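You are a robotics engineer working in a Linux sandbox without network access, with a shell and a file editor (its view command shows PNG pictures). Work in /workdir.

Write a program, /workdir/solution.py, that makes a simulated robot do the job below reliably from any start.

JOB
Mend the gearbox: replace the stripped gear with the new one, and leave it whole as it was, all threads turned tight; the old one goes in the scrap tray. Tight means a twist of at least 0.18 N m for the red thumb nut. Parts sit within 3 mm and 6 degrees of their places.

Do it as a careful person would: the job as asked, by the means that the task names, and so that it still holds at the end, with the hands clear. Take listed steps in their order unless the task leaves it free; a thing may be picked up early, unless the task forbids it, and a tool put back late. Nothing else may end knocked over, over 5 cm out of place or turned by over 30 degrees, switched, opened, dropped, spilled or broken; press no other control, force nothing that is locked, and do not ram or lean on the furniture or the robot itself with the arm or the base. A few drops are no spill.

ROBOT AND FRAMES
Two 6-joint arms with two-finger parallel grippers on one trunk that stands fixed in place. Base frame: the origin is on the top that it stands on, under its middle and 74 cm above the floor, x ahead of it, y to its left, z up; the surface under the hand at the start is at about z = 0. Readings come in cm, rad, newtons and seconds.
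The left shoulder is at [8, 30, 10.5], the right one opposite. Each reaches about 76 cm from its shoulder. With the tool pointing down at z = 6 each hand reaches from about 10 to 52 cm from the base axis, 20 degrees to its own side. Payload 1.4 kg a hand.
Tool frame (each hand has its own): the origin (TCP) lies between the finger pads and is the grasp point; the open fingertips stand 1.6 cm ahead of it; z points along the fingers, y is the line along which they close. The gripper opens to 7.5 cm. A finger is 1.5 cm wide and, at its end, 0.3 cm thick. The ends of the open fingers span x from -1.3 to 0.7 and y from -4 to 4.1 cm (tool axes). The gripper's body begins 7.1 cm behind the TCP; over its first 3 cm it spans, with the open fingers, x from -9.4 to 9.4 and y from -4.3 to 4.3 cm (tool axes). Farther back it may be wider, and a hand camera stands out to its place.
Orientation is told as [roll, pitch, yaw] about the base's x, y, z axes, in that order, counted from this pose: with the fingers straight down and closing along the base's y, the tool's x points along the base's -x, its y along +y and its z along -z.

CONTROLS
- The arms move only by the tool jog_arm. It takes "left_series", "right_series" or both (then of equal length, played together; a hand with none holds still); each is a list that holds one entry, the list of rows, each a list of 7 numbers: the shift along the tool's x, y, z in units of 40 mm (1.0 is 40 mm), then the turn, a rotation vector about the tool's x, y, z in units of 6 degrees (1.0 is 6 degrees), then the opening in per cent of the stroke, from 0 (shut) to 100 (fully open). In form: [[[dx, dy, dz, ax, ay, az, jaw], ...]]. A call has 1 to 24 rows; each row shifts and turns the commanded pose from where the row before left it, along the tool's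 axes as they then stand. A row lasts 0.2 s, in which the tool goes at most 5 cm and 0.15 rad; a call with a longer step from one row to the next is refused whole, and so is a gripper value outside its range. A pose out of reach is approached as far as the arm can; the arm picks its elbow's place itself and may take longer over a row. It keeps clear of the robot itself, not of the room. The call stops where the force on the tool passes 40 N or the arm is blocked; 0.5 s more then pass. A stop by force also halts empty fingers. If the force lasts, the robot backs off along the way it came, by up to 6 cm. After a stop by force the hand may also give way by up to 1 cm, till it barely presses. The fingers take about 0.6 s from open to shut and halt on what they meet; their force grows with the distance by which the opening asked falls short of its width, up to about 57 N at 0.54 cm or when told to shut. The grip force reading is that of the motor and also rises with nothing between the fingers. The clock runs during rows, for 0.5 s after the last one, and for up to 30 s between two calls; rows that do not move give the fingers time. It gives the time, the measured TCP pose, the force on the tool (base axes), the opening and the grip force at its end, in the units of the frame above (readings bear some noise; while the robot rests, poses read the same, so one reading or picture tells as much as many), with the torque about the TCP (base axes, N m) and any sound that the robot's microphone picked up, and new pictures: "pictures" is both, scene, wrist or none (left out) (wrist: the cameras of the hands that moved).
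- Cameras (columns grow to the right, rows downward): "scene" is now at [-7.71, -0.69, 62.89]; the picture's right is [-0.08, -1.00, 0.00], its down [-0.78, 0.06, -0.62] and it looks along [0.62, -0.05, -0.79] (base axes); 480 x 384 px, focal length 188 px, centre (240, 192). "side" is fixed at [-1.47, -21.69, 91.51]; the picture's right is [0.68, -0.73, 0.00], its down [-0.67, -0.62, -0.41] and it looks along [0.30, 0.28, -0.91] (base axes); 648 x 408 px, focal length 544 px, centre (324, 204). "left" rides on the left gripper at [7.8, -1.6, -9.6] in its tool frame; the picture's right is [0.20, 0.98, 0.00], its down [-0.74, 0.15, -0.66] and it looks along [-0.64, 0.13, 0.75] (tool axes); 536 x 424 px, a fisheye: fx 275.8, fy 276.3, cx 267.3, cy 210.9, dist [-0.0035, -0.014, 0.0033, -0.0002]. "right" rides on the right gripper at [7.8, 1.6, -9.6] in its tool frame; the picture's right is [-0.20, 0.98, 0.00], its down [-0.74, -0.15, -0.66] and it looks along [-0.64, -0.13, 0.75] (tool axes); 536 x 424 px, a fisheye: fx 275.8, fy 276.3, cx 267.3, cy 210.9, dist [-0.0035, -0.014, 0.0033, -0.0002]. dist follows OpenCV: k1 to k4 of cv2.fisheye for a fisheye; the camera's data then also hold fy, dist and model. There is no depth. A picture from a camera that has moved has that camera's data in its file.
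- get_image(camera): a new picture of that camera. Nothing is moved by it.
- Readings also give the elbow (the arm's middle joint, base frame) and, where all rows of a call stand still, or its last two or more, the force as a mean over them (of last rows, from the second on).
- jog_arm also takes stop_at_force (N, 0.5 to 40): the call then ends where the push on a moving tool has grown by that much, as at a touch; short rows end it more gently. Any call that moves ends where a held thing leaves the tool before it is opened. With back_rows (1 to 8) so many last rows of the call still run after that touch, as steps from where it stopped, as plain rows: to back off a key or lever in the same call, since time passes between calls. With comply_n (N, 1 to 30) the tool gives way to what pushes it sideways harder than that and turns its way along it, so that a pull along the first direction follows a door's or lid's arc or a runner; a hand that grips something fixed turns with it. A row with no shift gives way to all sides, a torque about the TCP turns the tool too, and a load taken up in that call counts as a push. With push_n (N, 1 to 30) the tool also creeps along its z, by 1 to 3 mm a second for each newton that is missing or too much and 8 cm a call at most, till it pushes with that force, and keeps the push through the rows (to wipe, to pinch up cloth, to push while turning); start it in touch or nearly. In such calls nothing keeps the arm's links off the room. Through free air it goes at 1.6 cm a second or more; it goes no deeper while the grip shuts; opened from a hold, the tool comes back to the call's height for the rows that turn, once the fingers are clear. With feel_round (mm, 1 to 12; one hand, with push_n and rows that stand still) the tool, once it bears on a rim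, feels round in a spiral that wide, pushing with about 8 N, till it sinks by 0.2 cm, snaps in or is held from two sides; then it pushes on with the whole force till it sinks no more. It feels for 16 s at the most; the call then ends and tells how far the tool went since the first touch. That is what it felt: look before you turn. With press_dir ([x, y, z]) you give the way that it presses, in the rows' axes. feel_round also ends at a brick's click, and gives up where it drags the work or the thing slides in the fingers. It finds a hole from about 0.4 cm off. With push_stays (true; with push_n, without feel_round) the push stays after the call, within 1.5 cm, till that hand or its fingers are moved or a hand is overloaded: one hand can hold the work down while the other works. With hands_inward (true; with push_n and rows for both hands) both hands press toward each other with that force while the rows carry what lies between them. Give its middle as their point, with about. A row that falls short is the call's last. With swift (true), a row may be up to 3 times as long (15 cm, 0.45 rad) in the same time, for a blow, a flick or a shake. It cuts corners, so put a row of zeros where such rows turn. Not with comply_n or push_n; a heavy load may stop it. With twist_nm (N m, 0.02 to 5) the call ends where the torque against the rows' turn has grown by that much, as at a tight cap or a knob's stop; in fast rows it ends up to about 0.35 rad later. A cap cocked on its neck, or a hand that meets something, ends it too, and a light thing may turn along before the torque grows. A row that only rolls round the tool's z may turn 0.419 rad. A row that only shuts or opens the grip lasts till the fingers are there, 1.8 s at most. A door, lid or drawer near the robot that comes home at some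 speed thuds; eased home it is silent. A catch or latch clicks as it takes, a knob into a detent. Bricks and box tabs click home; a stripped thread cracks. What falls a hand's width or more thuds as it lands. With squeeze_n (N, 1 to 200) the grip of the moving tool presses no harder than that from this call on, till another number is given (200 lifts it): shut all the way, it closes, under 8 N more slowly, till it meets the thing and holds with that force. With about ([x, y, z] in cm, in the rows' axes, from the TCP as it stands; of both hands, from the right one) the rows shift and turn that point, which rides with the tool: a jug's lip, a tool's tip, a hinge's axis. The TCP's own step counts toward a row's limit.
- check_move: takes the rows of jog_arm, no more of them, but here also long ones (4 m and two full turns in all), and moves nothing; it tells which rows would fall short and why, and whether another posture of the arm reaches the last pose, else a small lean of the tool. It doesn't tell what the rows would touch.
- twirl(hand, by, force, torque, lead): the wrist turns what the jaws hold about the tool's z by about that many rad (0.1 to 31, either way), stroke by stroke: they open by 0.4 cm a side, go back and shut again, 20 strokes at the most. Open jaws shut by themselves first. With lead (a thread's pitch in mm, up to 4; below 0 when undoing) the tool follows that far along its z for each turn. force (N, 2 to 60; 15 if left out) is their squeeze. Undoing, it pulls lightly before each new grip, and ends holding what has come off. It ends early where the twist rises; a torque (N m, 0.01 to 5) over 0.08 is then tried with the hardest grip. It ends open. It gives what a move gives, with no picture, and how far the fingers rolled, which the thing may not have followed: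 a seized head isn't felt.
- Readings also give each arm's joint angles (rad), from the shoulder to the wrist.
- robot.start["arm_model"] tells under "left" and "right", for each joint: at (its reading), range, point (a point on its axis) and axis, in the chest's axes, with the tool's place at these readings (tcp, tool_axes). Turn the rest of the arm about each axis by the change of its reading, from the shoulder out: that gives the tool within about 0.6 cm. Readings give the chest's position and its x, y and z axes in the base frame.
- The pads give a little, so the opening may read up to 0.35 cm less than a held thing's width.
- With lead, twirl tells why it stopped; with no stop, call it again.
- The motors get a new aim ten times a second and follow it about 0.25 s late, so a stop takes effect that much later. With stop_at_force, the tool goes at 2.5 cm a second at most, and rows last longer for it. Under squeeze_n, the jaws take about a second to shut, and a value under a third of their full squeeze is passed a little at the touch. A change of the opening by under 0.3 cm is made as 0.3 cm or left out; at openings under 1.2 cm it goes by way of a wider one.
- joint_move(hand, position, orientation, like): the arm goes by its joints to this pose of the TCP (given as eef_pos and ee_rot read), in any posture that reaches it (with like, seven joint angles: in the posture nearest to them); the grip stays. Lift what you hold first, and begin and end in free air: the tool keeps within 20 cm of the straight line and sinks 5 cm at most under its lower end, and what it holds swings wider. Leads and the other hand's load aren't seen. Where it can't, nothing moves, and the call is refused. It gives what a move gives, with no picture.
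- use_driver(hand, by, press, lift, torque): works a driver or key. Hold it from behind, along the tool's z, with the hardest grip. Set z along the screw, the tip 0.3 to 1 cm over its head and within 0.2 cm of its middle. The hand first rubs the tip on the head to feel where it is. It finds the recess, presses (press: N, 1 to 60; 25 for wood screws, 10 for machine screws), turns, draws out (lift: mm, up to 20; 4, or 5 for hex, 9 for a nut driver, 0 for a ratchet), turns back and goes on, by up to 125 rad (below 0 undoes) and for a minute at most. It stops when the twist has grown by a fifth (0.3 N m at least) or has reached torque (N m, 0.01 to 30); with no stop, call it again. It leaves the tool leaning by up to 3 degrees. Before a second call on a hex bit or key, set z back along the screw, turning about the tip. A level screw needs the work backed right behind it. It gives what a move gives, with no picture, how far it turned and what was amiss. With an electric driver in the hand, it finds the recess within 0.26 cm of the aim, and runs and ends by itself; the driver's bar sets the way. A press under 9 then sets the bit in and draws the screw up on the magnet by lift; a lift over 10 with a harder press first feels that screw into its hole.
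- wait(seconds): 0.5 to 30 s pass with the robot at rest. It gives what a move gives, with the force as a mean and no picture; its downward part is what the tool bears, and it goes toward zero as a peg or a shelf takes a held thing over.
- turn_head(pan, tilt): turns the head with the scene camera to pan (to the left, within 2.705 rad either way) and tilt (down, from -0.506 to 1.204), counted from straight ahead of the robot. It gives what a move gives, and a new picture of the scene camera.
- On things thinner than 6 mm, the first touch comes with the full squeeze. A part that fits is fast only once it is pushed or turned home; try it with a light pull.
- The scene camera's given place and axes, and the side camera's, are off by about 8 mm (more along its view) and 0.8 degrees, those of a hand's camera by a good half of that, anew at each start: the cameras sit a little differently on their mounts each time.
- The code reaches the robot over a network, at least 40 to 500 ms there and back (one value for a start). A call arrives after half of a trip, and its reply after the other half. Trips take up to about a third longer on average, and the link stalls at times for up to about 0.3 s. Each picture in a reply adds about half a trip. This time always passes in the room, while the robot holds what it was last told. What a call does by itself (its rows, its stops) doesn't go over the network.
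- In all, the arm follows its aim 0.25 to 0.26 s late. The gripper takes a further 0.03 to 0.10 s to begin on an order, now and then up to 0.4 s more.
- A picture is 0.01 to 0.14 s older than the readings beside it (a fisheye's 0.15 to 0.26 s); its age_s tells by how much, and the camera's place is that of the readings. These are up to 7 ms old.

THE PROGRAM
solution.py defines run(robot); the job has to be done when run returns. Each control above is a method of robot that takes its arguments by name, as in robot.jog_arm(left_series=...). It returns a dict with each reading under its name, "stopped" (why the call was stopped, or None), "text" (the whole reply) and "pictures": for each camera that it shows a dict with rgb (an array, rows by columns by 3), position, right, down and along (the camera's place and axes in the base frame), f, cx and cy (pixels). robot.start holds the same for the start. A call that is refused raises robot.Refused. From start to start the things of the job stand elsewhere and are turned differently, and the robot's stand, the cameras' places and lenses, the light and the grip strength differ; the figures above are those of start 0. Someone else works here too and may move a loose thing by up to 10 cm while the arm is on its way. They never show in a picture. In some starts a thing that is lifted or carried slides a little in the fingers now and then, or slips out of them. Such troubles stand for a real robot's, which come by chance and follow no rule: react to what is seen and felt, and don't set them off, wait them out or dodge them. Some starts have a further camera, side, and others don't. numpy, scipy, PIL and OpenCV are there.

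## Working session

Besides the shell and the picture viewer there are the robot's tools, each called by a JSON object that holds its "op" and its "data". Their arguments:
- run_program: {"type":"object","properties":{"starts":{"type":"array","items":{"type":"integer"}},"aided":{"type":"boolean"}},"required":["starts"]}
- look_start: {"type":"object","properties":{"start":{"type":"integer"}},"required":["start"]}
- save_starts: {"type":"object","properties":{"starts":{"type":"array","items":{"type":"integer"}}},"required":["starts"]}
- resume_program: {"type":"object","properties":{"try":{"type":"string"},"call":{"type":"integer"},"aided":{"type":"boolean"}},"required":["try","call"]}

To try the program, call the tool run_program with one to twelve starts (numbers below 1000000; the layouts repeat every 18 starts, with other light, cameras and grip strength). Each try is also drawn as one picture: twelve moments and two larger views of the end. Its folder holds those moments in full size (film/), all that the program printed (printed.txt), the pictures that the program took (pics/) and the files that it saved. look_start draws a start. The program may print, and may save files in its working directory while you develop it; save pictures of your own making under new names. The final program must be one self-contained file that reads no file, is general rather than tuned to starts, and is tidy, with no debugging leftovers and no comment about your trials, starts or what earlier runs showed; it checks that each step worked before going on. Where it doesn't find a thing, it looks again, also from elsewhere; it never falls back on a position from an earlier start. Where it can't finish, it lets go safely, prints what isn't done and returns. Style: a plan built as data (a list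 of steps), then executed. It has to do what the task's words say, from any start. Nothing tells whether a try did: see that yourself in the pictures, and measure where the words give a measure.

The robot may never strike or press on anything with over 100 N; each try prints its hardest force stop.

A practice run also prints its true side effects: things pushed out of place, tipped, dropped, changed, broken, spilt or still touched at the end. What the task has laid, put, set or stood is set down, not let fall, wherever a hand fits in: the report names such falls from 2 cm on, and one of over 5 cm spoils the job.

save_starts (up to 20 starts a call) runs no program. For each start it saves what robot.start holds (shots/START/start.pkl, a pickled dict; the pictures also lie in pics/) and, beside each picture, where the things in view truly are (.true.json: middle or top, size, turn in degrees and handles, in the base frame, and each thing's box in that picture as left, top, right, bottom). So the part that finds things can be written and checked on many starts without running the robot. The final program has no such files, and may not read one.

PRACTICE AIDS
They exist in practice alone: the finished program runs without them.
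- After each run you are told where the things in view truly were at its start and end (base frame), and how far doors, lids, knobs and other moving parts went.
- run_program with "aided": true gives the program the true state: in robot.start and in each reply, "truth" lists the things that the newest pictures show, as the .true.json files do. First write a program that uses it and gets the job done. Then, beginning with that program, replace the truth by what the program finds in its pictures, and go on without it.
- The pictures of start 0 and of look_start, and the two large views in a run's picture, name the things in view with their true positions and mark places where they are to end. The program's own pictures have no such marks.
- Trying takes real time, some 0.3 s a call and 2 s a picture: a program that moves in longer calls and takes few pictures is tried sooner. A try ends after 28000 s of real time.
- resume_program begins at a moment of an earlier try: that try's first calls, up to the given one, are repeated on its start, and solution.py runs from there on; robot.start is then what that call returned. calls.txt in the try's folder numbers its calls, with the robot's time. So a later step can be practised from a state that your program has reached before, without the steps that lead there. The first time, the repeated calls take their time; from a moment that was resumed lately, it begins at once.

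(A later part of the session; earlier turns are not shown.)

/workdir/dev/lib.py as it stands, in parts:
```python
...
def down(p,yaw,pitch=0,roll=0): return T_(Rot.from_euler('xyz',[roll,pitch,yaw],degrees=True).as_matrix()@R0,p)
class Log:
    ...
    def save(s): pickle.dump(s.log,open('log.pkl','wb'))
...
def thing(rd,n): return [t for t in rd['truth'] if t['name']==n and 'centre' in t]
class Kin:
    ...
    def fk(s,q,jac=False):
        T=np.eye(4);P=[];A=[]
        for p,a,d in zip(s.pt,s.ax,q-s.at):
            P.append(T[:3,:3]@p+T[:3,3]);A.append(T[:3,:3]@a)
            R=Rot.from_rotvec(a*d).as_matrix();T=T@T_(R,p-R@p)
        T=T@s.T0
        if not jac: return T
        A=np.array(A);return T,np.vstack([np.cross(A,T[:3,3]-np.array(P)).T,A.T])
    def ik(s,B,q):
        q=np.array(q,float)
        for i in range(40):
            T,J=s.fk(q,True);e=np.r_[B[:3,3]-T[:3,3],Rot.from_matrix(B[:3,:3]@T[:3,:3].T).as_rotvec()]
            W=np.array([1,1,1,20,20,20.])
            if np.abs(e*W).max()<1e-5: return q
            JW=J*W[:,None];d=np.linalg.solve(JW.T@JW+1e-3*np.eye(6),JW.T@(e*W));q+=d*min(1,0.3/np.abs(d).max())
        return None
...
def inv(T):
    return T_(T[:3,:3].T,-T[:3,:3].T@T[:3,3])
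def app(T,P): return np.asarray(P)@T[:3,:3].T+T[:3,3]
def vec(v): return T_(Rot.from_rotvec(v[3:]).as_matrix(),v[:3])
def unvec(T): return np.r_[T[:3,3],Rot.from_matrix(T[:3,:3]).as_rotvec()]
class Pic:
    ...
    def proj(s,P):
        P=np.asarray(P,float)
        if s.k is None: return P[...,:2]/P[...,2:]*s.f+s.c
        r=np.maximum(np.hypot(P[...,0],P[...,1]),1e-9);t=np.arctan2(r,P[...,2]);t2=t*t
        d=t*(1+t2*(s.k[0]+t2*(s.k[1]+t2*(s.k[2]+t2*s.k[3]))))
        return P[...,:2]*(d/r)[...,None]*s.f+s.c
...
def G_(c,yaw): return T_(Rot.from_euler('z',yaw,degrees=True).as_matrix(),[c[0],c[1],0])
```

```bash
cd /workdir; cat > dev/trk.py <<'E'
from scipy import ndimage
DIM=dict(a=9.6,b=3.7,h=5.2,a2=7.3,b2=3.4,zf=2.7,sx=10.3,sy=4.87,zp=2.15,sr=0.2)
def seg(p,q,side,ch,step=0.3,trim=0.15):
    p,q=np.array(p,float),np.array(q,float);L=np.linalg.norm(q-p);n=max(2,int(round(L/step)))
    t=np.linspace(trim/L,1-trim/L,n)[:,None]
    return np.c_[p+t*(q-p),np.tile(np.r_[(q-p)/L,side,ch],(n,1))]
def ring(c,r,sign,ch,n=24):
    t=np.arange(n)*2*np.pi/n;u=np.c_[np.cos(t),np.sin(t),0*t]
    return np.c_[c+r*u,np.c_[-u[:,1],u[:,0],0*t],sign*u,np.full(n,ch)]
def rect(a,b,z,sign,ch,n=None):
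    E=[]
    for s in (1,-1):
        E.append(seg([-a,s*b,z],[a,s*b,z],[0,s*sign,0],ch,step=2*a/(n[0] if n else 50)))
        E.append(seg([s*a,-b,z],[s*a,b,z],[s*sign,0,0],ch,step=2*b/(n[1] if n else 24)))
    return E
def case_edges(d=DIM):
    E=rect(d['a'],d['b'],d['h'],-1,2)+rect(d['a2'],d['b2'],d['h'],1,2,(40,22))+rect(d['a2'],d['b2'],d['zf'],-1,2,(40,22))
    for sx in (1,-1):
        for sy in (1,-1): E.append(ring([sx*d['sx'],sy*d['sy'],d['zp']],d['sr'],1,0,10))
    return np.vstack(E)
def hit_box(P,C,lo,hi):
    D=C-P;D=np.where(np.abs(D)<1e-9,1e-9,D);t0=(np.array(lo)-P)/D;t1=(np.array(hi)-P)/D
    a=np.minimum(t0,t1).max(1);b=np.maximum(t0,t1).min(1);return (np.maximum(a,0)<np.minimum(b,1))
def hit_cyl(P,C,c,r,z0,z1):
    D=C-P;t0=np.clip((z0-P[:,2])/D[:,2],0,1);t1=np.clip((z1-P[:,2])/D[:,2],0,1);lo=np.minimum(t0,t1);hi=np.maximum(t0,t1)
    t=np.clip(((np.array(c)-P[:,:2])*D[:,:2]).sum(1)/np.maximum((D[:,:2]**2).sum(1),1e-9),lo,hi)
    return (hi>lo)&(np.linalg.norm(P[:,:2]+t[:,None]*D[:,:2]-c,axis=1)<r)
def case_visible(E,C,nuts=(1,-1),cover=True):
    P=E[:,:3];d=DIM;v=np.ones(len(P),bool)
    top=P+(C-P)*((d['h']-P[:,2])/(C[2]-P[:,2]))[:,None]
    floor=np.abs(P[:,2]-d['zf'])<0.2;plate=P[:,2]<d['zf']-0.25
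    v&=~floor|((np.abs(top[:,0])<d['a2']-0.15)&(np.abs(top[:,1])<d['b2']-0.15))
    v&=~plate|~hit_box(P,C,[-d['a']-.15,-d['b']-.15,d['zp']+.05],[d['a']+.15,d['b']+.15,5.7])
    inner=(~floor)&(~plate)&(np.abs(P[:,0])<d['a2']+.1)&(np.abs(P[:,1])<d['b2']+.1)
    u=(C-P)/np.linalg.norm(C-P,axis=1)[:,None]
    v&=~inner|((u*E[:,6:9]).sum(1)<-0.06)
    for x,r in ((-4.8,1.7),(-1.16,2.5),(3.68,2.9)):
        v&=~hit_cyl(P,C,[x,0],r,2.8,3.6)&~hit_cyl(P,C,[x,0],0.95,2.8,5.1)
    for s in (1,-1): v&=~(hit_cyl(P,C,[8.4*s,0],1.45,5.6,7.2) if s in nuts else hit_cyl(P,C,[8.4*s,0],0.4,5.3,6.4))
    if cover: v&=~hit_box(P,C,[-2.15,-.75,5.6],[2.15,.75,7.6])
    return v
def channels(rgb,sig=0.6):
    return cv2.GaussianBlur(rgb.astype(np.float32),(0,0),sig)
def sample(img,uv):
    return cv2.remap(img,uv[...,0].astype(np.float32),uv[...,1].astype(np.float32),cv2.INTER_CUBIC,borderMode=cv2.BORDER_REPLICATE)
def normals(pic,T,E):
    uv=pic.proj(app(T,E[:,:3]));t=pic.proj(app(T,E[:,:3]+0.01*E[:,3:6]))-uv;t/=np.linalg.norm(t,axis=1)[:,None]
    n=np.c_[-t[:,1],t[:,0]];sd=pic.proj(app(T,E[:,:3]+0.01*E[:,6:9]))-uv
    return uv,t,n*np.sign((n*sd).sum(1))[:,None]
def find_edges(pic,img,free,T,E,reach,gmin=4):
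    uv,t,n=normals(pic,T,E);s=np.arange(-reach-1,reach+1.01,0.5);ch=E[:,9].astype(int)
    pts=uv[:,None]+s[None,:,None]*n[:,None]
    prof=sum(sample(img,pts+k*t[:,None]) for k in (-1,0,1))[np.arange(len(E)),:,ch]/3
    ok=cv2.remap(free,pts[...,0].astype(np.float32),pts[...,1].astype(np.float32),cv2.INTER_NEAREST,borderValue=0)>0
    g=prof[:,2:]-prof[:,:-2];lvl=(prof[:,2:]+prof[:,:-2])/2;s=s[1:-1];ok=ok[:,1:-1]
    peak=(g[:,1:-1]>=g[:,:-2])&(g[:,1:-1]>g[:,2:])&ok[:,1:-1]
    sc=np.where(peak,np.sqrt(np.maximum(g[:,1:-1],0))*np.exp(-0.5*(s[1:-1]/reach)**2),0)
    j=sc.argmax(1)+1;i=np.arange(len(E));a,b,c=g[i,j-1],g[i,j],g[i,j+1]
    off=s[j]+0.25*(a-c)/np.minimum(a-2*b+c,-1e-6)
    inview=ok[:,len(s)//2];good=(sc.max(1)>0)&(b>gmin)&inview
    return uv+off[:,None]*n,n,np.where(good,np.minimum(b/15,1),0),inview
def solve(pic,T,P,uv,n,w,scale,T0=None,sig=None):
    for it in range(5):
        f=lambda v:((pic.proj(app(T@vec(v),P))-uv)*n).sum(1)
        r=f(np.zeros(6));J=np.array([(f(np.eye(6)[k]*1e-4)-r)/1e-4 for k in range(6)]).T
        W=w/(1+(r/scale)**2)**2;H=J.T@(J*W[:,None])/scale**2;b=J.T@(W*r)/scale**2
        H+=np.diag(1/np.array([2,2,2,.15,.15,.15])**2)
        T=T@vec(-np.linalg.solve(H,b))
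    return T,r
def free_mask(pic):
    h,w=pic.rgb.shape[:2];y,x=np.mgrid[:h,:w]
    m=(np.hypot(x-pic.c[0],y-pic.c[1])<270)&(x>1)&(y>1)&(x<w-2)&(y<330)
    dark=(cv2.GaussianBlur(pic.rgb,(0,0),1).max(2)<45).astype(np.uint8);dark=cv2.morphologyEx(dark,cv2.MORPH_OPEN,np.ones((3,3)))
    n,l=cv2.connectedComponents(dark);k=np.unique(l[330:,150:400]);body=np.isin(l,k[k>0]).astype(np.uint8)
    return (m&~(cv2.dilate(body,np.ones((7,7)))>0)).astype(np.uint8)
def track(pic,T,nuts=(1,-1),cover=True,reaches=(12,8,5,3,2,2),E0=None):
    img=channels(pic.rgb);free=free_mask(pic);E0=case_edges() if E0 is None else E0
    for reach in reaches:
        vis=case_visible(E0,inv(T)[:3,3],nuts,cover);E=E0[vis]
        uv,n,w,inview=find_edges(pic,img,free,T,E,reach)
        T,r=solve(pic,T,E[:,:3],uv,n,w,max(0.6,reach/2.5))
    return T,dict(E=E,uv=uv,n=n,w=w,r=r,vis=vis,inview=inview,inl=int(((np.abs(r)<0.7)&(w>0)).sum()),N=int(inview.sum()))
def draw(pic,T,info,z=2):
    im=cv2.resize(pic.rgb,None,fx=z,fy=z,interpolation=cv2.INTER_CUBIC)
    for p,w,r,v in zip(pic.proj(app(T,info['E'][:,:3])),info['w'],info['r'],info['inview']):
        if v: cv2.circle(im,tuple(int(round(x*16)) for x in (p+.5)*z-.5),16,(0,255,0) if w>0 and abs(r)<0.7 else (255,0,255),-1,cv2.LINE_AA,4)
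    return im
def sheet(ims,cols,path='/workdir/dev/v.png'):
    h=max(i.shape[0] for i in ims);w=max(i.shape[1] for i in ims);rows=(len(ims)+cols-1)//cols;S=np.zeros((h*rows,w*cols,3),np.uint8)
    for k,i in enumerate(ims): S[k//cols*h:k//cols*h+i.shape[0],k%cols*w:k%cols*w+i.shape[1]]=i
    cv2.imwrite(path,S[...,::-1])
E
cat dev/base.py dev/kin.py dev/cam.py dev/trk.py > dev/lib.py; cat > dev/t1.py <<'E'
from lib import *
np.set_printoptions(precision=2,suppress=True,linewidth=200)
L=pickle.load(open('../runs/003_start0/log.pkl','rb'))
ims=[]
for n,k,o in L:
    if n!='get_image': continue
    h=k['camera'];pic=Pic(o['pictures'][h]);g=thing(o,'gearbox case')
    if not g: continue
    G=G_(g[0]['centre'],g[0]['yaw']);t=time.time()
    T,info=track(pic,inv(pic.T)@G,reaches=(20,14,10,6,4,3,2,2))
    D=G@inv(T)@inv(pic.T);print(h,info['inl'],info['N'],(G@inv(T))[:3,3]-pic.T[:3,3],np.degrees(unvec(D)[3:]),round(time.time()-t,2))
    ims.append(draw(pic,T,info,1)[:340])
sheet(ims[:7]+ims[11:16],3)
E
cd dev; python3 t1.py
```

```text
right 197 220 [-0.73  0.03  0.01] [-0.5   0.13 -0.61] 0.05
right 190 230 [-0.66 -0.18 -0.02] [-0.53  0.16 -0.48] 0.05
right 229 278 [-0.56 -0.22 -0.17] [-0.6  -0.23 -0.52] 0.05
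right 244 263 [-0.55  0.46 -0.33] [-0.33 -0.55 -0.32] 0.04
right 224 255 [-0.45  0.34 -0.33] [-0.13 -0.4  -0.72] 0.04
right 367 385 [-0.31  0.55 -0.25] [-0.16 -0.86 -0.36] 0.05
right 204 236 [ 0.25  0.33 -0.16] [-0.43 -0.94 -0.53] 0.05
right 84 100 [-0.47  0.32  0.33] [-0.22 -0.35 -0.22] 0.04
right 80 99 [-0.45  0.23  0.35] [-0.07 -0.25 -0.24] 0.04
right 81 99 [-0.49  0.26  0.36] [-0.19 -0.26 -0.26] 0.04
right 81 99 [-0.46  0.22  0.33] [-0.06 -0.24 -0.24] 0.04
left 189 223 [0.09 0.28 0.43] [ 0.08 -0.16  0.2 ] 0.04
left 175 253 [0.09 0.33 0.31] [-0.16 -0.33  0.2 ] 0.05
left 190 251 [0.09 0.02 0.26] [ 0.49 -0.65  0.05] 0.05
left 207 250 [-0.34  0.18  0.12] [ 0.52 -1.08 -0.24] 0.05
left 220 257 [0.02 0.06 0.15] [-0.05 -0.58  0.15] 0.05
left 342 373 [-0.26  0.07  0.13] [ 0.35 -1.28  0.72] 0.05
left 192 219 [-0.21  0.17  0.13] [ 0.98 -0.62  1.13] 0.05
left 0 0 [ 0.  0. -0.] [0. 0. 0.] 0.05
left 0 0 [-0.  0.  0.] [ 0. -0. -0.] 0.04
left 0 0 [ 0. -0. -0.] [ 0.  0. -0.] 0.05
left 0 0 [0. 0. 0.] [ 0.  0. -0.] 0.05
```

View /workdir/dev/v.png

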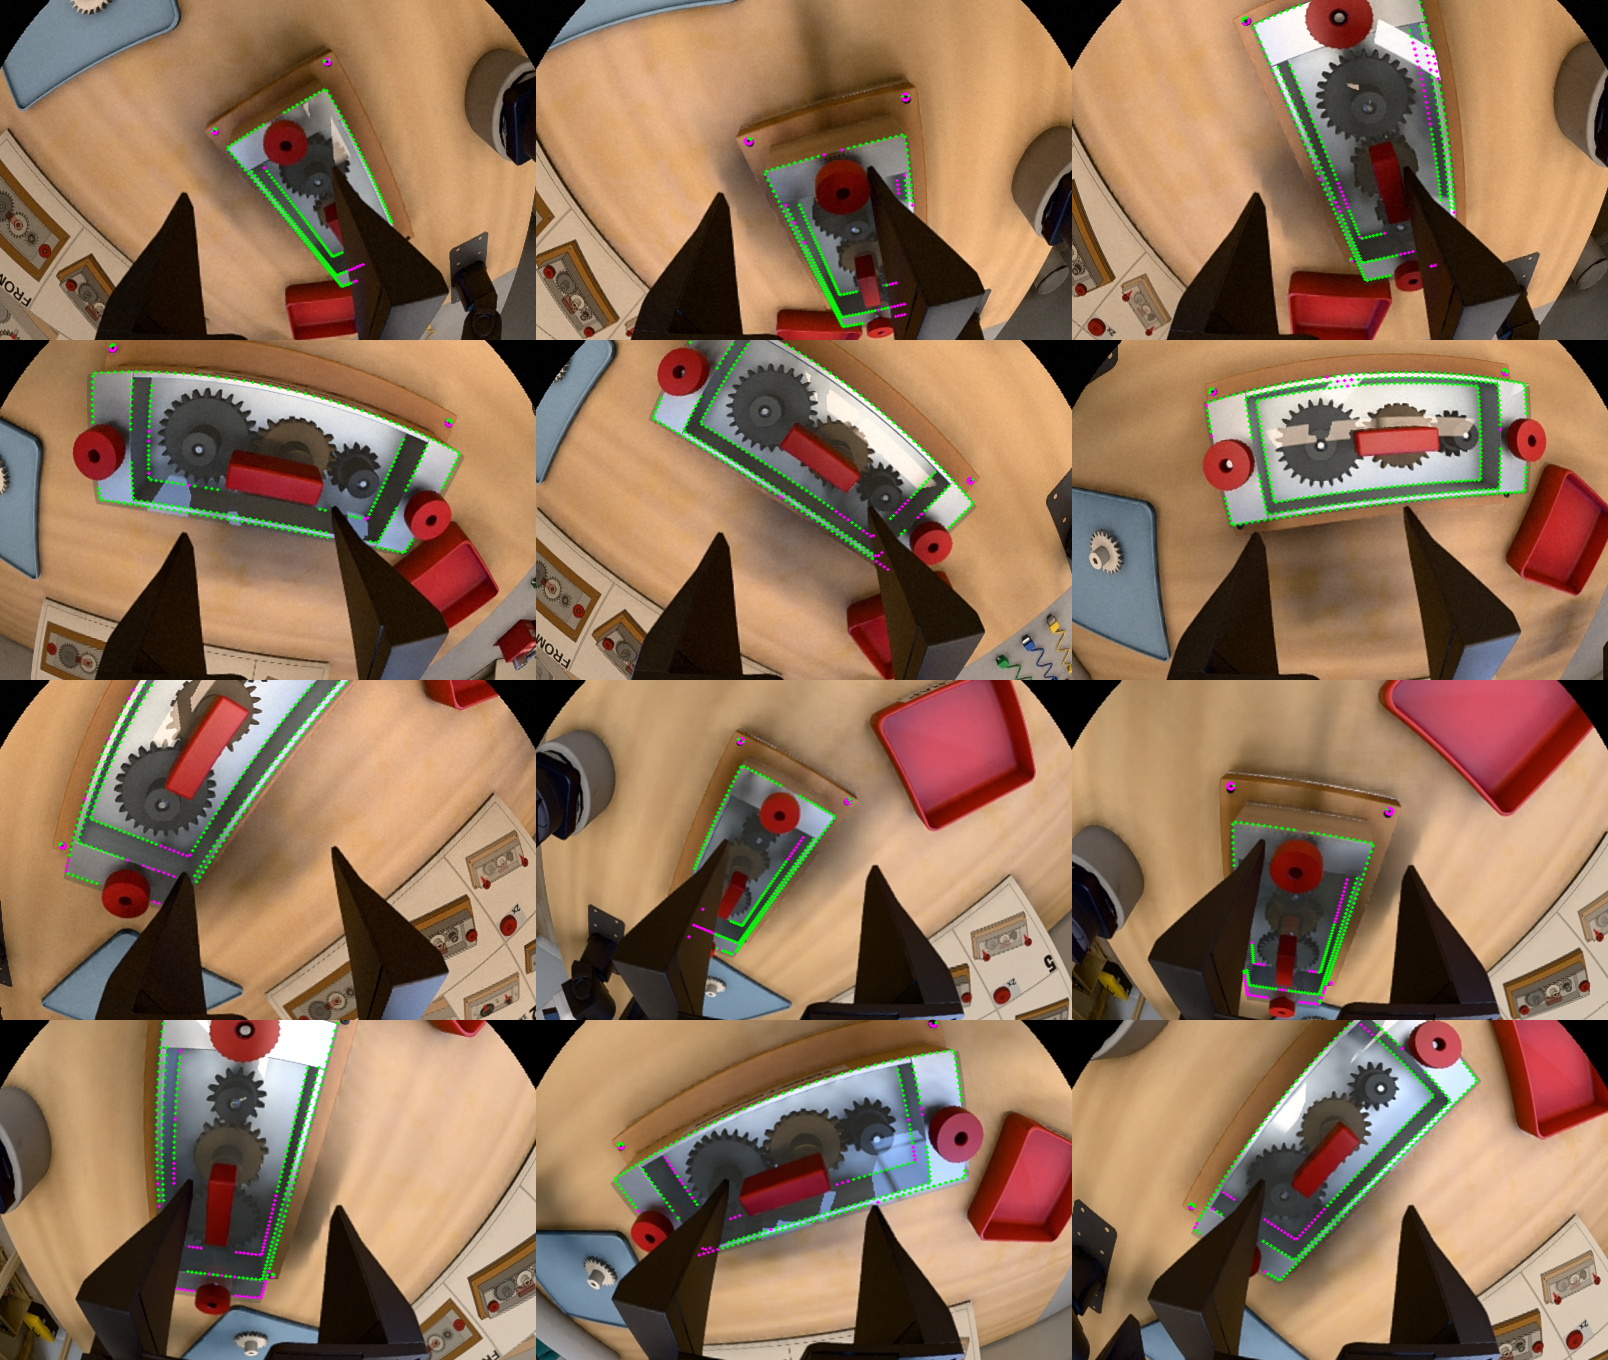

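```bash
cd /workdir; cat > dev/arm.py <<'E'
def row(A,B,jaw):
    D=inv(A)@B;return [*map(float,D[:3,3]/4),*map(float,np.degrees(Rot.from_matrix(D[:3,:3]).as_rotvec())/6),float(jaw)]
class Arm:
    def __init__(s,r,h):
        s.r=r;s.h=h;s.K=Kin(r.start,h);s.jaw=100;s.qc=s.q()
    def pose(s): return pose(s.r.last,s.h)
    def q(s): return s.K.ik(s.pose(),s.K.q(s.r.last,s.h))
    def play(s,qs,**k):
        for i in range(0,len(qs),24):
            Ts=[s.K.fk(q) for q in [s.qc]+list(qs[i:i+24])]
            o=s.r.jog_arm(**{s.h+'_series':[[row(a,b,s.jaw) for a,b in zip(Ts,Ts[1:])]]},**k)
            s.qc=np.array(qs[i:i+24][-1])
            if o['stopped'] or 'out of reach' in o['text']:
                print('STOP',s.h,[l for l in o['text'].split('\n') if 'reach' in l or 'stopped' in l]);s.qc=s.q();break
        return o
    def ok(s,q,m=0.01): return q is not None and (q>s.K.lim[:,0]+m).all() and (q<s.K.lim[:,1]-m).all()
    def goq(s,q,step=3.0,nmin=1,**k):
        n=nmin
        while True:
            qs=[s.qc+(q-s.qc)*(i+1)/n for i in range(n)];Ts=[s.K.fk(x) for x in [s.qc]+qs]
            D=np.array([unvec(inv(a)@b) for a,b in zip(Ts,Ts[1:])])
            if np.linalg.norm(D[:,:3],axis=1).max()<=step and np.linalg.norm(D[:,3:],axis=1).max()<=0.13: break
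            n+=1
        return s.play(qs,**k)
    def solve(s,B):
        for lean in range(0,40,1):
            d=B[:2,3]-s.K.pt[0,:2];ax=np.array([d[1],-d[0],0])/np.linalg.norm(d)
            C=B.copy();C[:3,:3]=Rot.from_rotvec(ax*np.radians(lean)).as_matrix()@B[:3,:3]
            q=s.K.ik(C,s.qc)
            if s.ok(q,0.03): return q
    def go(s,B,**k): return s.goq(s.solve(B),**k)
E
cat > dev/e2.py <<'E'
def run(robot):
    r=Log(robot)
    try: main(r)
    finally: r.save()
def main(r):
    np.set_printoptions(precision=1,suppress=True,linewidth=200)
    g=thing(r.start,'gearbox case')[0];c=np.array(g['centre']);c[2]=0
    for h,s in (('right',1),('left',-1)):
        a=Arm(r,h);home=a.qc.copy();print(h)
        a.go(down([30,-27*s,14],30*s))
        for (dx,dy,z,yaw,pitch) in [(2,-4,13,40,0),(0,-4,12,90,0),(3,-4,12,-10,0),(3,-4,12,20,0),(3,-4,12,60,0),(3,-4,12,20,0),(3,-8,12,20,0),(3,-4,12,20,0),(7,-4,12,20,0),(3,-4,12,20,0)]:
            o=a.go(down(c+[dx,dy*s,z],yaw*s,pitch),nmin=3);print(1000*(a.q()-a.qc),o[h+'_force'])
            r.wait(seconds=0.5);o=r.get_image(camera=h)
        q0=a.qc.copy();u=np.array([1,1,-1,1,1,1.])*np.array([1,1,1,2,2,2])
        for d in [4,8,12,16,20,16,12,8,4,0,-4,-8,-12,-16,-20,-16,-12,-8,-4,0]:
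            o=a.play([q0+u*d/1000]*2);print(d,1000*(a.q()-q0),1000*(a.q()-a.qc),o[h+'_force'],o[h+'_ft_torque']*100)
        for A in (1,-1):
            o=a.play([q0+A*u*0.02*(-1)**(i//2)*(1-i//2/11) for i in range(24)]);print('dither',1000*(a.q()-a.qc),o[h+'_force'])
        a.go(down([30,-27*s,14],30*s))
        for j in (100,50,20,0,100):
            a.jaw=j;o=a.goq(a.qc,nmin=5);r.get_image(camera=h)
E
cat > dev/mk.sh <<'E'
cd /workdir; cat dev/base.py dev/kin.py dev/cam.py dev/trk.py dev/arm.py > dev/lib.py; [ -n "$1" ] && cat dev/lib.py dev/$1 > solution.py
E
sh dev/mk.sh e2.py
```

```text
(no output)
```

{"op": "run_program", "data": {"starts": [1,13,16], "aided": true}}

```text
start 1: the program ran to its end; ended at 146 s after 128 calls; force stops 0; side effects: none; picture: runs/004_start1/film.png
truly, at the start (base frame, cm): gearbox case middle [21.0, -3.2, 3.2], turned -86.0 degrees; small gear middle [20.7, 1.6, 3.9], turned -86.0 degrees; large gear middle [21.3, -6.9, 3.9], turned -86.0 degrees; new gear middle [26.2, -25.4, 1.6], turned -78.0 degrees; gearbox cover middle [21.0, -3.2, 6.4], turned -86.0 degrees; red thumb nut middle [20.5, 5.2, 6.4], turned -86.0 degrees; red thumb nut middle [21.6, -11.6, 6.4], turned -86.0 degrees; stripped gear middle [21.1, -2.0, 3.9], turned -78.0 degrees; scrap tray top [24.0, 23.1, 0.4], turned -101.0 degrees; blue spares tray middle [30.6, -31.1, 0.5], turned -86.0 degrees; scrap tray middle [24.0, 23.1, 1.6], turned -101.0 degrees; green plug middle [26.0, 43.2, 0.7], turned 180.0 degrees; blue plug middle [20.7, 43.4, 0.7], turned -180.0 degrees; yellow plug middle [15.5, 43.2, 0.7], turned 180.0 degrees; gearbox leaflet middle [56.4, 1.7, 13.3], turned -99.0 degrees; shirt basket middle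 [34.0, -63.2, 4.0], turned 180.0 degrees
truly, at the end (base frame, cm): gearbox case middle [21.0, -3.2, 3.2], turned -86.0 degrees; small gear middle [20.7, 1.6, 3.9], turned -86.0 degrees; large gear middle [21.3, -6.9, 3.9], turned -86.0 degrees; new gear middle [26.2, -25.4, 1.6], turned -78.0 degrees; gearbox cover middle [21.0, -3.2, 6.4], turned -86.0 degrees; red thumb nut middle [20.5, 5.2, 6.4], turned -86.0 degrees; red thumb nut middle [21.6, -11.6, 6.4], turned -86.0 degrees; stripped gear middle [21.1, -2.0, 3.9], turned -78.0 degrees; scrap tray top [24.0, 23.1, 0.4], turned -101.0 degrees; blue spares tray middle [30.6, -31.1, 0.5], turned -86.0 degrees; scrap tray middle [24.0, 23.1, 1.6], turned -101.0 degrees; green plug middle [26.0, 43.2, 0.7], turned 180.0 degrees; blue plug middle [20.7, 43.4, 0.7], turned -180.0 degrees; yellow plug middle [15.5, 43.2, 0.7], turned 180.0 degrees; gearbox leaflet middle [56.4, 1.7, 13.3], turned -99.0 degrees; shirt basket middle [34.0, -63.2, 4.0], turned 180.0 degrees
 0.01, -0.03, 0.03, 0.01, -0.03, 0.03, 0.01, -0.03, 0.03, 0.01, -0.03, 0.03, 0.01, -0.03, 0.03, 0.01, -0.03, 0.03, 0.01, -0.03, 0.03, 0.01, -0.03, 0.03, 0.01, -0.03, 0.03, 0.01, -0.03, 0.03, 0.01, -0.03, 0.03, 0.01, -0.03, 0.03, 0.01, -0.03, 0.03, 0.01, -0.03, 0.03, 0.01, -0.03, 0.03, 0.01, -0.03, 0.03, 0.01, -0.03, 0.03, 0.01, -0.03, 0.03, 0.01, -0.03, 0.03, 0.01, -0.03, 0.03, 0.01, -0.03, 0.03, 0.01]
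0 [ 0.3 -6.6  7.7 -4.6 -8.6  0.4] [ 0.3 -6.6  7.7 -4.6 -8.6  0.4] [0.3, 0.1, 0.3] [-0.01, 0.0, -0.03, -0.01, 0.0, -0.03, -0.01, 0.0, -0.03, -0.01, 0.0, -0.03, -0.01, 0.0, -0.03, -0.01, 0.0, -0.03, -0.01, 0.0, -0.03, -0.01, 0.0, -0.03, -0.01, 0.0, -0.03, -0.01, 0.0, -0.03, -0.01, 0.0, -0.03, -0.01, 0.0, -0.03, -0.01, 0.0, -0.03, -0.01, 0.0, -0.03, -0.01, 0.0, -0.03, -0.01, 0.0, -0.03, -0.01, 0.0, -0.03, -0.01, 0.0, -0.03, -0.01, 0.0, -0.03, -0.01, 0.0, -0.03, -0.01, 0.0, -0.03, -0.01, 0.0, -0.03, -0.01, 0.0, -0.03, -0.01, 0.0, -0.03, -0.01, 0.0, -0.03, -0.01, 0.0, -0.03, -0.01, 0.0, -0.03, -0.01, 0.0, -0.03, -0.01, 0.0, -0.03, -0.01, 0.0, -0.03, -0.01, 0.0, -0.03, -0.01, 0.0, -0.03, -0.01, 0.0, -0.03, -0.01, 0.0, -0.03, -0.01, 0.0, -0.03, -0.01, 0.0, -0.03, -0.01, 0.0, -0.03, -0.01, 0.0, -0.03, -0.01, 0.0, -0.03, -0.01, 0.0, -0.03, -0.01, 0.0, -0.03, -0.01, 0.0, -0.03, -0.01, 0.0, -0.03, -0.01, 0.0, -0.03, -0.01, 0.0, -0.03, -0.01, 0.0, -0.03, -0.01, 0.0, -0.03, -0.01, 0.0, -0.03, -0.01, 0.0, -0.03, -0.01, 0.0, -0.03, -0.01, 0.0, -0.03, -0.01, 0.0, -0.03, -0.01, 0.0, -0.03, -0.01, 0.0, -0.03, -0.01, 0.0, -0.03, -0.01, 0.0, -0.03, -0.01, 0.0, -0.03, -0.01, 0.0, -0.03, -0.01, 0.0, -0.03, -0.01, 0.0, -0.03, -0.01, 0.0, -0.03, -0.01, 0.0, -0.03, -0.01, 0.0, -0.03, -0.01, 0.0, -0.03, -0.01, 0.0, -0.03, -0.01, 0.0, -0.03, -0.01, 0.0, -0.03, -0.01, 0.0, -0.03, -0.01, 0.0, -0.03, -0.01, 0.0, -0.03, -0.01, 0.0, -0.03, -0.01, 0.0, -0.03, -0.01, 0.0, -0.03, -0.01, 0.0, -0.03, -0.01, 0.0, -0.03, -0.01, 0.0, -0.03, -0.01, 0.0, -0.03, -0.01, 0.0, -0.03, -0.01, 0.0, -0.03, -0.01, 0.0, -0.03, -0.01, 0.0, -0.03, -0.01, 0.0, -0.03, -0.01, 0.0, -0.03, -0.01, 0.0, -0.03, -0.01, 0.0, -0.03, -0.01, 0.0, -0.03, -0.01, 0.0, -0.03, -0.01, 0.0, -0.03, -0.01, 0.0, -0.03, -0.01, 0.0, -0.03, -0.01, 0.0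, -0.03, -0.01, 0.0, -0.03, -0.01, 0.0, -0.03, -0.01, 0.0, -0.03, -0.01, 0.0, -0.03, -0.01, 0.0, -0.03, -0.01, 0.0, -0.03, -0.01, 0.0, -0.03, -0.01, 0.0, -0.03, -0.01, 0.0, -0.03]
dither [ 2.   6.2 -7.6  3.7  3.3  0.1] [0.8, 0.7, 0.5]
dither [ 0.7  2.1  4.5 -2.2 -0.6  2.7] [0.2, 1.1, -1.4]

start 13: the program ran to its end; ended at 163 s after 128 calls; force stops 0; side effects: none; picture: runs/004_start13/film.png
truly, at the start (base frame, cm): gearbox case middle [34.2, -7.0, 3.2], turned -98.0 degrees; small gear middle [35.0, -2.3, 3.9], turned -98.0 degrees; large gear middle [33.7, -10.7, 3.9], turned -98.0 degrees; new gear middle [25.8, -28.1, 1.6], turned -83.0 degrees; gearbox cover middle [34.2, -7.0, 6.4], turned -98.0 degrees; red thumb nut middle [35.5, 1.3, 6.4], turned -98.0 degrees; red thumb nut middle [33.0, -15.4, 6.4], turned -98.0 degrees; stripped gear middle [34.6, -5.9, 3.9], turned -90.0 degrees; scrap tray top [31.1, 18.7, 0.4], turned -59.0 degrees; blue spares tray middle [29.7, -34.2, 0.5], turned -91.0 degrees; scrap tray middle [31.1, 18.7, 1.6], turned -59.0 degrees; green plug middle [26.0, 43.2, 0.7], turned 180.0 degrees; blue plug middle [20.7, 43.4, 0.7], turned -180.0 degrees; gearbox leaflet middle [56.4, -8.5, 13.3], turned -92.0 degrees; yellow plug middle [15.5, 43.2, 0.7], turned 180.0 degrees; shirt basket middle [34.0, -63.2, 4.0], turned 180.0 degrees
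truly, at the end (base frame, cm): gearbox case middle [34.2, -7.0, 3.2], turned -98.0 degrees; small gear middle [35.0, -2.3, 3.9], turned -98.0 degrees; large gear middle [33.7, -10.7, 3.9], turned -98.0 degrees; new gear middle [25.8, -28.1, 1.6], turned -83.0 degrees; gearbox cover middle [34.2, -7.0, 6.4], turned -98.0 degrees; red thumb nut middle [35.5, 1.3, 6.4], turned -98.0 degrees; red thumb nut middle [33.0, -15.4, 6.4], turned -98.0 degrees; stripped gear middle [34.6, -5.9, 3.9], turned -90.0 degrees; scrap tray top [31.1, 18.7, 0.4], turned -59.0 degrees; scrap tray middle [31.1, 18.7, 1.6], turned -59.0 degrees; blue spares tray middle [29.7, -34.2, 0.5], turned -91.0 degrees; green plug middle [26.0, 43.2, 0.7], turned 180.0 degrees; blue plug middle [20.7, 43.4, 0.7], turned -180.0 degrees; yellow plug middle [15.5, 43.2, 0.7], turned 180.0 degrees; gearbox leaflet middle [56.4, -8.5, 13.3], turned -92.0 degrees; shirt basket middle [34.0, -63.2, 4.0], turned 180.0 degrees
, 0.0, 0.0, 0.01, 0.0, 0.0, 0.01, 0.0, 0.0, 0.01, 0.0, 0.0, 0.01, 0.0, 0.0, 0.01, 0.0, 0.0, 0.01, 0.0, 0.0, 0.01, 0.0, 0.0, 0.01, 0.0, 0.0, 0.01, 0.0, 0.0, 0.01, 0.0, 0.0, 0.01, 0.0, 0.0, 0.01, 0.0, 0.0, 0.01, 0.0, 0.0, 0.01, 0.0, 0.0, 0.01, 0.0, 0.0, 0.01, 0.0, 0.0, 0.01, 0.0, 0.0, 0.01, 0.0, 0.0, 0.01, 0.0, 0.0, 0.01, 0.0, 0.0, 0.01, 0.0, 0.0, 0.01, 0.0, 0.0, 0.01, 0.0, 0.0, 0.01, 0.0]
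0 [ -3.7  -5.3  -0.8  -4.5  -6.  -10.2] [ -3.7  -5.3  -0.8  -4.5  -6.  -10.2] [-0.6, 0.4, 0.1] [0.01, 0.04, -0.04, 0.01, 0.04, -0.04, 0.01, 0.04, -0.04, 0.01, 0.04, -0.04, 0.01, 0.04, -0.04, 0.01, 0.04, -0.04, 0.01, 0.04, -0.04, 0.01, 0.04, -0.04, 0.01, 0.04, -0.04, 0.01, 0.04, -0.04, 0.01, 0.04, -0.04, 0.01, 0.04, -0.04, 0.01, 0.04, -0.04, 0.01, 0.04, -0.04, 0.01, 0.04, -0.04, 0.01, 0.04, -0.04, 0.01, 0.04, -0.04, 0.01, 0.04, -0.04, 0.01, 0.04, -0.04, 0.01, 0.04, -0.04, 0.01, 0.04, -0.04, 0.01, 0.04, -0.04, 0.01, 0.04, -0.04, 0.01, 0.04, -0.04, 0.01, 0.04, -0.04, 0.01, 0.04, -0.04, 0.01, 0.04, -0.04, 0.01, 0.04, -0.04, 0.01, 0.04, -0.04, 0.01, 0.04, -0.04, 0.01, 0.04, -0.04, 0.01, 0.04, -0.04, 0.01, 0.04, -0.04, 0.01, 0.04, -0.04, 0.01, 0.04, -0.04, 0.01, 0.04, -0.04, 0.01, 0.04, -0.04, 0.01, 0.04, -0.04, 0.01, 0.04, -0.04, 0.01, 0.04, -0.04, 0.01, 0.04, -0.04, 0.01, 0.04, -0.04, 0.01, 0.04, -0.04, 0.01, 0.04, -0.04, 0.01, 0.04, -0.04, 0.01, 0.04, -0.04, 0.01, 0.04, -0.04, 0.01, 0.04, -0.04, 0.01, 0.04, -0.04, 0.01, 0.04, -0.04, 0.01, 0.04, -0.04, 0.01, 0.04, -0.04, 0.01, 0.04, -0.04, 0.01, 0.04, -0.04, 0.01, 0.04, -0.04, 0.01, 0.04, -0.04, 0.01, 0.04, -0.04, 0.01, 0.04, -0.04, 0.01, 0.04, -0.04, 0.01, 0.04, -0.04, 0.01, 0.04, -0.04, 0.01, 0.04, -0.04, 0.01, 0.04, -0.04, 0.01, 0.04, -0.04, 0.01, 0.04, -0.04, 0.01, 0.04, -0.04, 0.01, 0.04, -0.04, 0.01, 0.04, -0.04, 0.01, 0.04, -0.04, 0.01, 0.04, -0.04, 0.01, 0.04, -0.04, 0.01, 0.04, -0.04, 0.01, 0.04, -0.04, 0.01, 0.04, -0.04, 0.01, 0.04, -0.04, 0.01, 0.04, -0.04, 0.01, 0.04, -0.04, 0.01, 0.04, -0.04, 0.01, 0.04, -0.04, 0.01, 0.04, -0.04, 0.01, 0.04, -0.04, 0.01, 0.04, -0.04, 0.01, 0.04, -0.04, 0.01, 0.04, -0.04, 0.01, 0.04, -0.04, 0.01, 0.04, -0.04, 0.01, 0.04, -0.04, 0.01, 0.04, -0.04, 0.01, 0.04, -0.04, 0.01, 0.04, -0.04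, 0.01, 0.04, -0.04, 0.01, 0.04, -0.04, 0.01, 0.04, -0.04, 0.01, 0.04, -0.04, 0.01, 0.04, -0.04, 0.01, 0.04, -0.04, 0.01, 0.04, -0.04, 0.01, 0.04, -0.04, 0.01, 0.04, -0.04, 0.01, 0.04, -0.04]
dither [-1.4 -1.1  8.2 -8.2 -0.2 -2.5] [0.4, -0.7, -0.1]
dither [-1.8  1.2  5.6  2.8 -0.7 -2.3] [-0.9, 0.6, 0.7]

start 16: the program ran to its end; ended at 181 s after 128 calls; force stops 0; side effects: none; picture: runs/004_start16/film.png
truly, at the start (base frame, cm): gearbox case middle [12.4, -7.7, 3.2], turned -94.0 degrees; small gear middle [12.7, -2.9, 3.9], turned -94.0 degrees; large gear middle [12.2, -11.4, 3.9], turned -94.0 degrees; new gear middle [24.6, -28.1, 1.6], turned -78.0 degrees; gearbox cover middle [12.4, -7.7, 6.4], turned -94.0 degrees; red thumb nut middle [13.0, 0.7, 6.4], turned -94.0 degrees; red thumb nut middle [11.9, -16.1, 6.4], turned -94.0 degrees; stripped gear middle [12.6, -6.5, 3.9], turned -85.0 degrees; scrap tray top [25.8, 17.1, 0.4], turned -101.0 degrees; blue spares tray middle [29.1, -33.8, 0.5], turned -86.0 degrees; scrap tray middle [25.8, 17.1, 1.6], turned -101.0 degrees; green plug middle [26.0, 43.2, 0.7], turned 180.0 degrees; blue plug middle [20.7, 43.4, 0.7], turned -180.0 degrees; gearbox leaflet middle [55.5, 7.1, 13.3], turned -107.0 degrees; shirt basket middle [34.0, -63.2, 4.0], turned 180.0 degrees; teal club t-shirt middle [33.1, -64.2, 3.9], its own corners (two of the hem, then the upper outer ends) [[41.2, -64.7, 0.6], [33.6, -66.5, 0.5], [31.5, -54.4, 0.5], [39.2, -71.5, 0.7]], the middle of its top edge [23.9, -58.9, 0.6], 17% lying open
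truly, at the end (base frame, cm): gearbox case middle [12.4, -7.7, 3.2], turned -94.0 degrees; small gear middle [12.7, -2.9, 3.9], turned -94.0 degrees; large gear middle [12.2, -11.4, 3.9], turned -94.0 degrees; new gear middle [24.6, -28.1, 1.6], turned -78.0 degrees; gearbox cover middle [12.4, -7.7, 6.4], turned -94.0 degrees; red thumb nut middle [13.0, 0.7, 6.4], turned -94.0 degrees; red thumb nut middle [11.9, -16.1, 6.4], turned -94.0 degrees; stripped gear middle [12.6, -6.5, 3.9], turned -85.0 degrees; scrap tray top [25.8, 17.1, 0.4], turned -101.0 degrees; blue spares tray middle [29.1, -33.8, 0.5], turned -86.0 degrees; scrap tray middle [25.8, 17.1, 1.6], turned -101.0 degrees; green plug middle [26.0, 43.2, 0.7], turned 180.0 degrees; blue plug middle [20.7, 43.4, 0.7], turned -180.0 degrees; yellow plug middle [15.5, 43.2, 0.7], turned 180.0 degrees; gearbox leaflet middle [55.5, 7.1, 13.3], turned -107.0 degrees; shirt basket middle [34.0, -63.2, 4.0], turned 180.0 degrees
.01, 0.0, -0.01, -0.01, 0.0, -0.01, -0.01, 0.0, -0.01, -0.01, 0.0, -0.01, -0.01, 0.0, -0.01, -0.01, 0.0, -0.01, -0.01, 0.0, -0.01, -0.01, 0.0, -0.01, -0.01, 0.0, -0.01, -0.01, 0.0, -0.01, -0.01, 0.0, -0.01, -0.01, 0.0, -0.01, -0.01, 0.0, -0.01, -0.01, 0.0, -0.01, -0.01, 0.0, -0.01, -0.01]
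0 [ -8.4  -1.9   5.2  -2.9  -6.4 -10.3] [ -8.4  -1.9   5.2  -2.9  -6.4 -10.3] [-0.4, 1.0, -0.1] [-0.02, -0.02, 0.02, -0.02, -0.02, 0.02, -0.02, -0.02, 0.02, -0.02, -0.02, 0.02, -0.02, -0.02, 0.02, -0.02, -0.02, 0.02, -0.02, -0.02, 0.02, -0.02, -0.02, 0.02, -0.02, -0.02, 0.02, -0.02, -0.02, 0.02, -0.02, -0.02, 0.02, -0.02, -0.02, 0.02, -0.02, -0.02, 0.02, -0.02, -0.02, 0.02, -0.02, -0.02, 0.02, -0.02, -0.02, 0.02, -0.02, -0.02, 0.02, -0.02, -0.02, 0.02, -0.02, -0.02, 0.02, -0.02, -0.02, 0.02, -0.02, -0.02, 0.02, -0.02, -0.02, 0.02, -0.02, -0.02, 0.02, -0.02, -0.02, 0.02, -0.02, -0.02, 0.02, -0.02, -0.02, 0.02, -0.02, -0.02, 0.02, -0.02, -0.02, 0.02, -0.02, -0.02, 0.02, -0.02, -0.02, 0.02, -0.02, -0.02, 0.02, -0.02, -0.02, 0.02, -0.02, -0.02, 0.02, -0.02, -0.02, 0.02, -0.02, -0.02, 0.02, -0.02, -0.02, 0.02, -0.02, -0.02, 0.02, -0.02, -0.02, 0.02, -0.02, -0.02, 0.02, -0.02, -0.02, 0.02, -0.02, -0.02, 0.02, -0.02, -0.02, 0.02, -0.02, -0.02, 0.02, -0.02, -0.02, 0.02, -0.02, -0.02, 0.02, -0.02, -0.02, 0.02, -0.02, -0.02, 0.02, -0.02, -0.02, 0.02, -0.02, -0.02, 0.02, -0.02, -0.02, 0.02, -0.02, -0.02, 0.02, -0.02, -0.02, 0.02, -0.02, -0.02, 0.02, -0.02, -0.02, 0.02, -0.02, -0.02, 0.02, -0.02, -0.02, 0.02, -0.02, -0.02, 0.02, -0.02, -0.02, 0.02, -0.02, -0.02, 0.02, -0.02, -0.02, 0.02, -0.02, -0.02, 0.02, -0.02, -0.02, 0.02, -0.02, -0.02, 0.02, -0.02, -0.02, 0.02, -0.02, -0.02, 0.02, -0.02, -0.02, 0.02, -0.02, -0.02, 0.02, -0.02, -0.02, 0.02, -0.02, -0.02, 0.02, -0.02, -0.02, 0.02, -0.02, -0.02, 0.02, -0.02, -0.02, 0.02, -0.02, -0.02, 0.02, -0.02, -0.02, 0.02, -0.02, -0.02, 0.02, -0.02, -0.02, 0.02, -0.02, -0.02, 0.02, -0.02, -0.02, 0.02, -0.02, -0.02, 0.02, -0.02, -0.02, 0.02, -0.02, -0.02, 0.02, -0.02, -0.02, 0.02, -0.02, -0.02, 0.02, -0.02, -0.02, 0.02, -0.02, -0.02, 0.02, -0.02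, -0.02, 0.02, -0.02, -0.02, 0.02, -0.02, -0.02, 0.02, -0.02, -0.02, 0.02, -0.02, -0.02, 0.02, -0.02, -0.02, 0.02, -0.02, -0.02, 0.02, -0.02, -0.02, 0.02, -0.02, -0.02, 0.02, -0.02, -0.02, 0.02, -0.02, -0.02, 0.02, -0.02, -0.02, 0.02, -0.02, -0.02, 0.02, -0.02, -0.02, 0.02, -0.02, -0.02, 0.02]
dither [-1.7  1.9  2.2 -3.1  3.5  0.4] [0.4, 0.0, -0.7]
dither [-1.   4.2 -3.1  1.4  4.8 -3. ] [-0.2, -0.3, 0.2]
```

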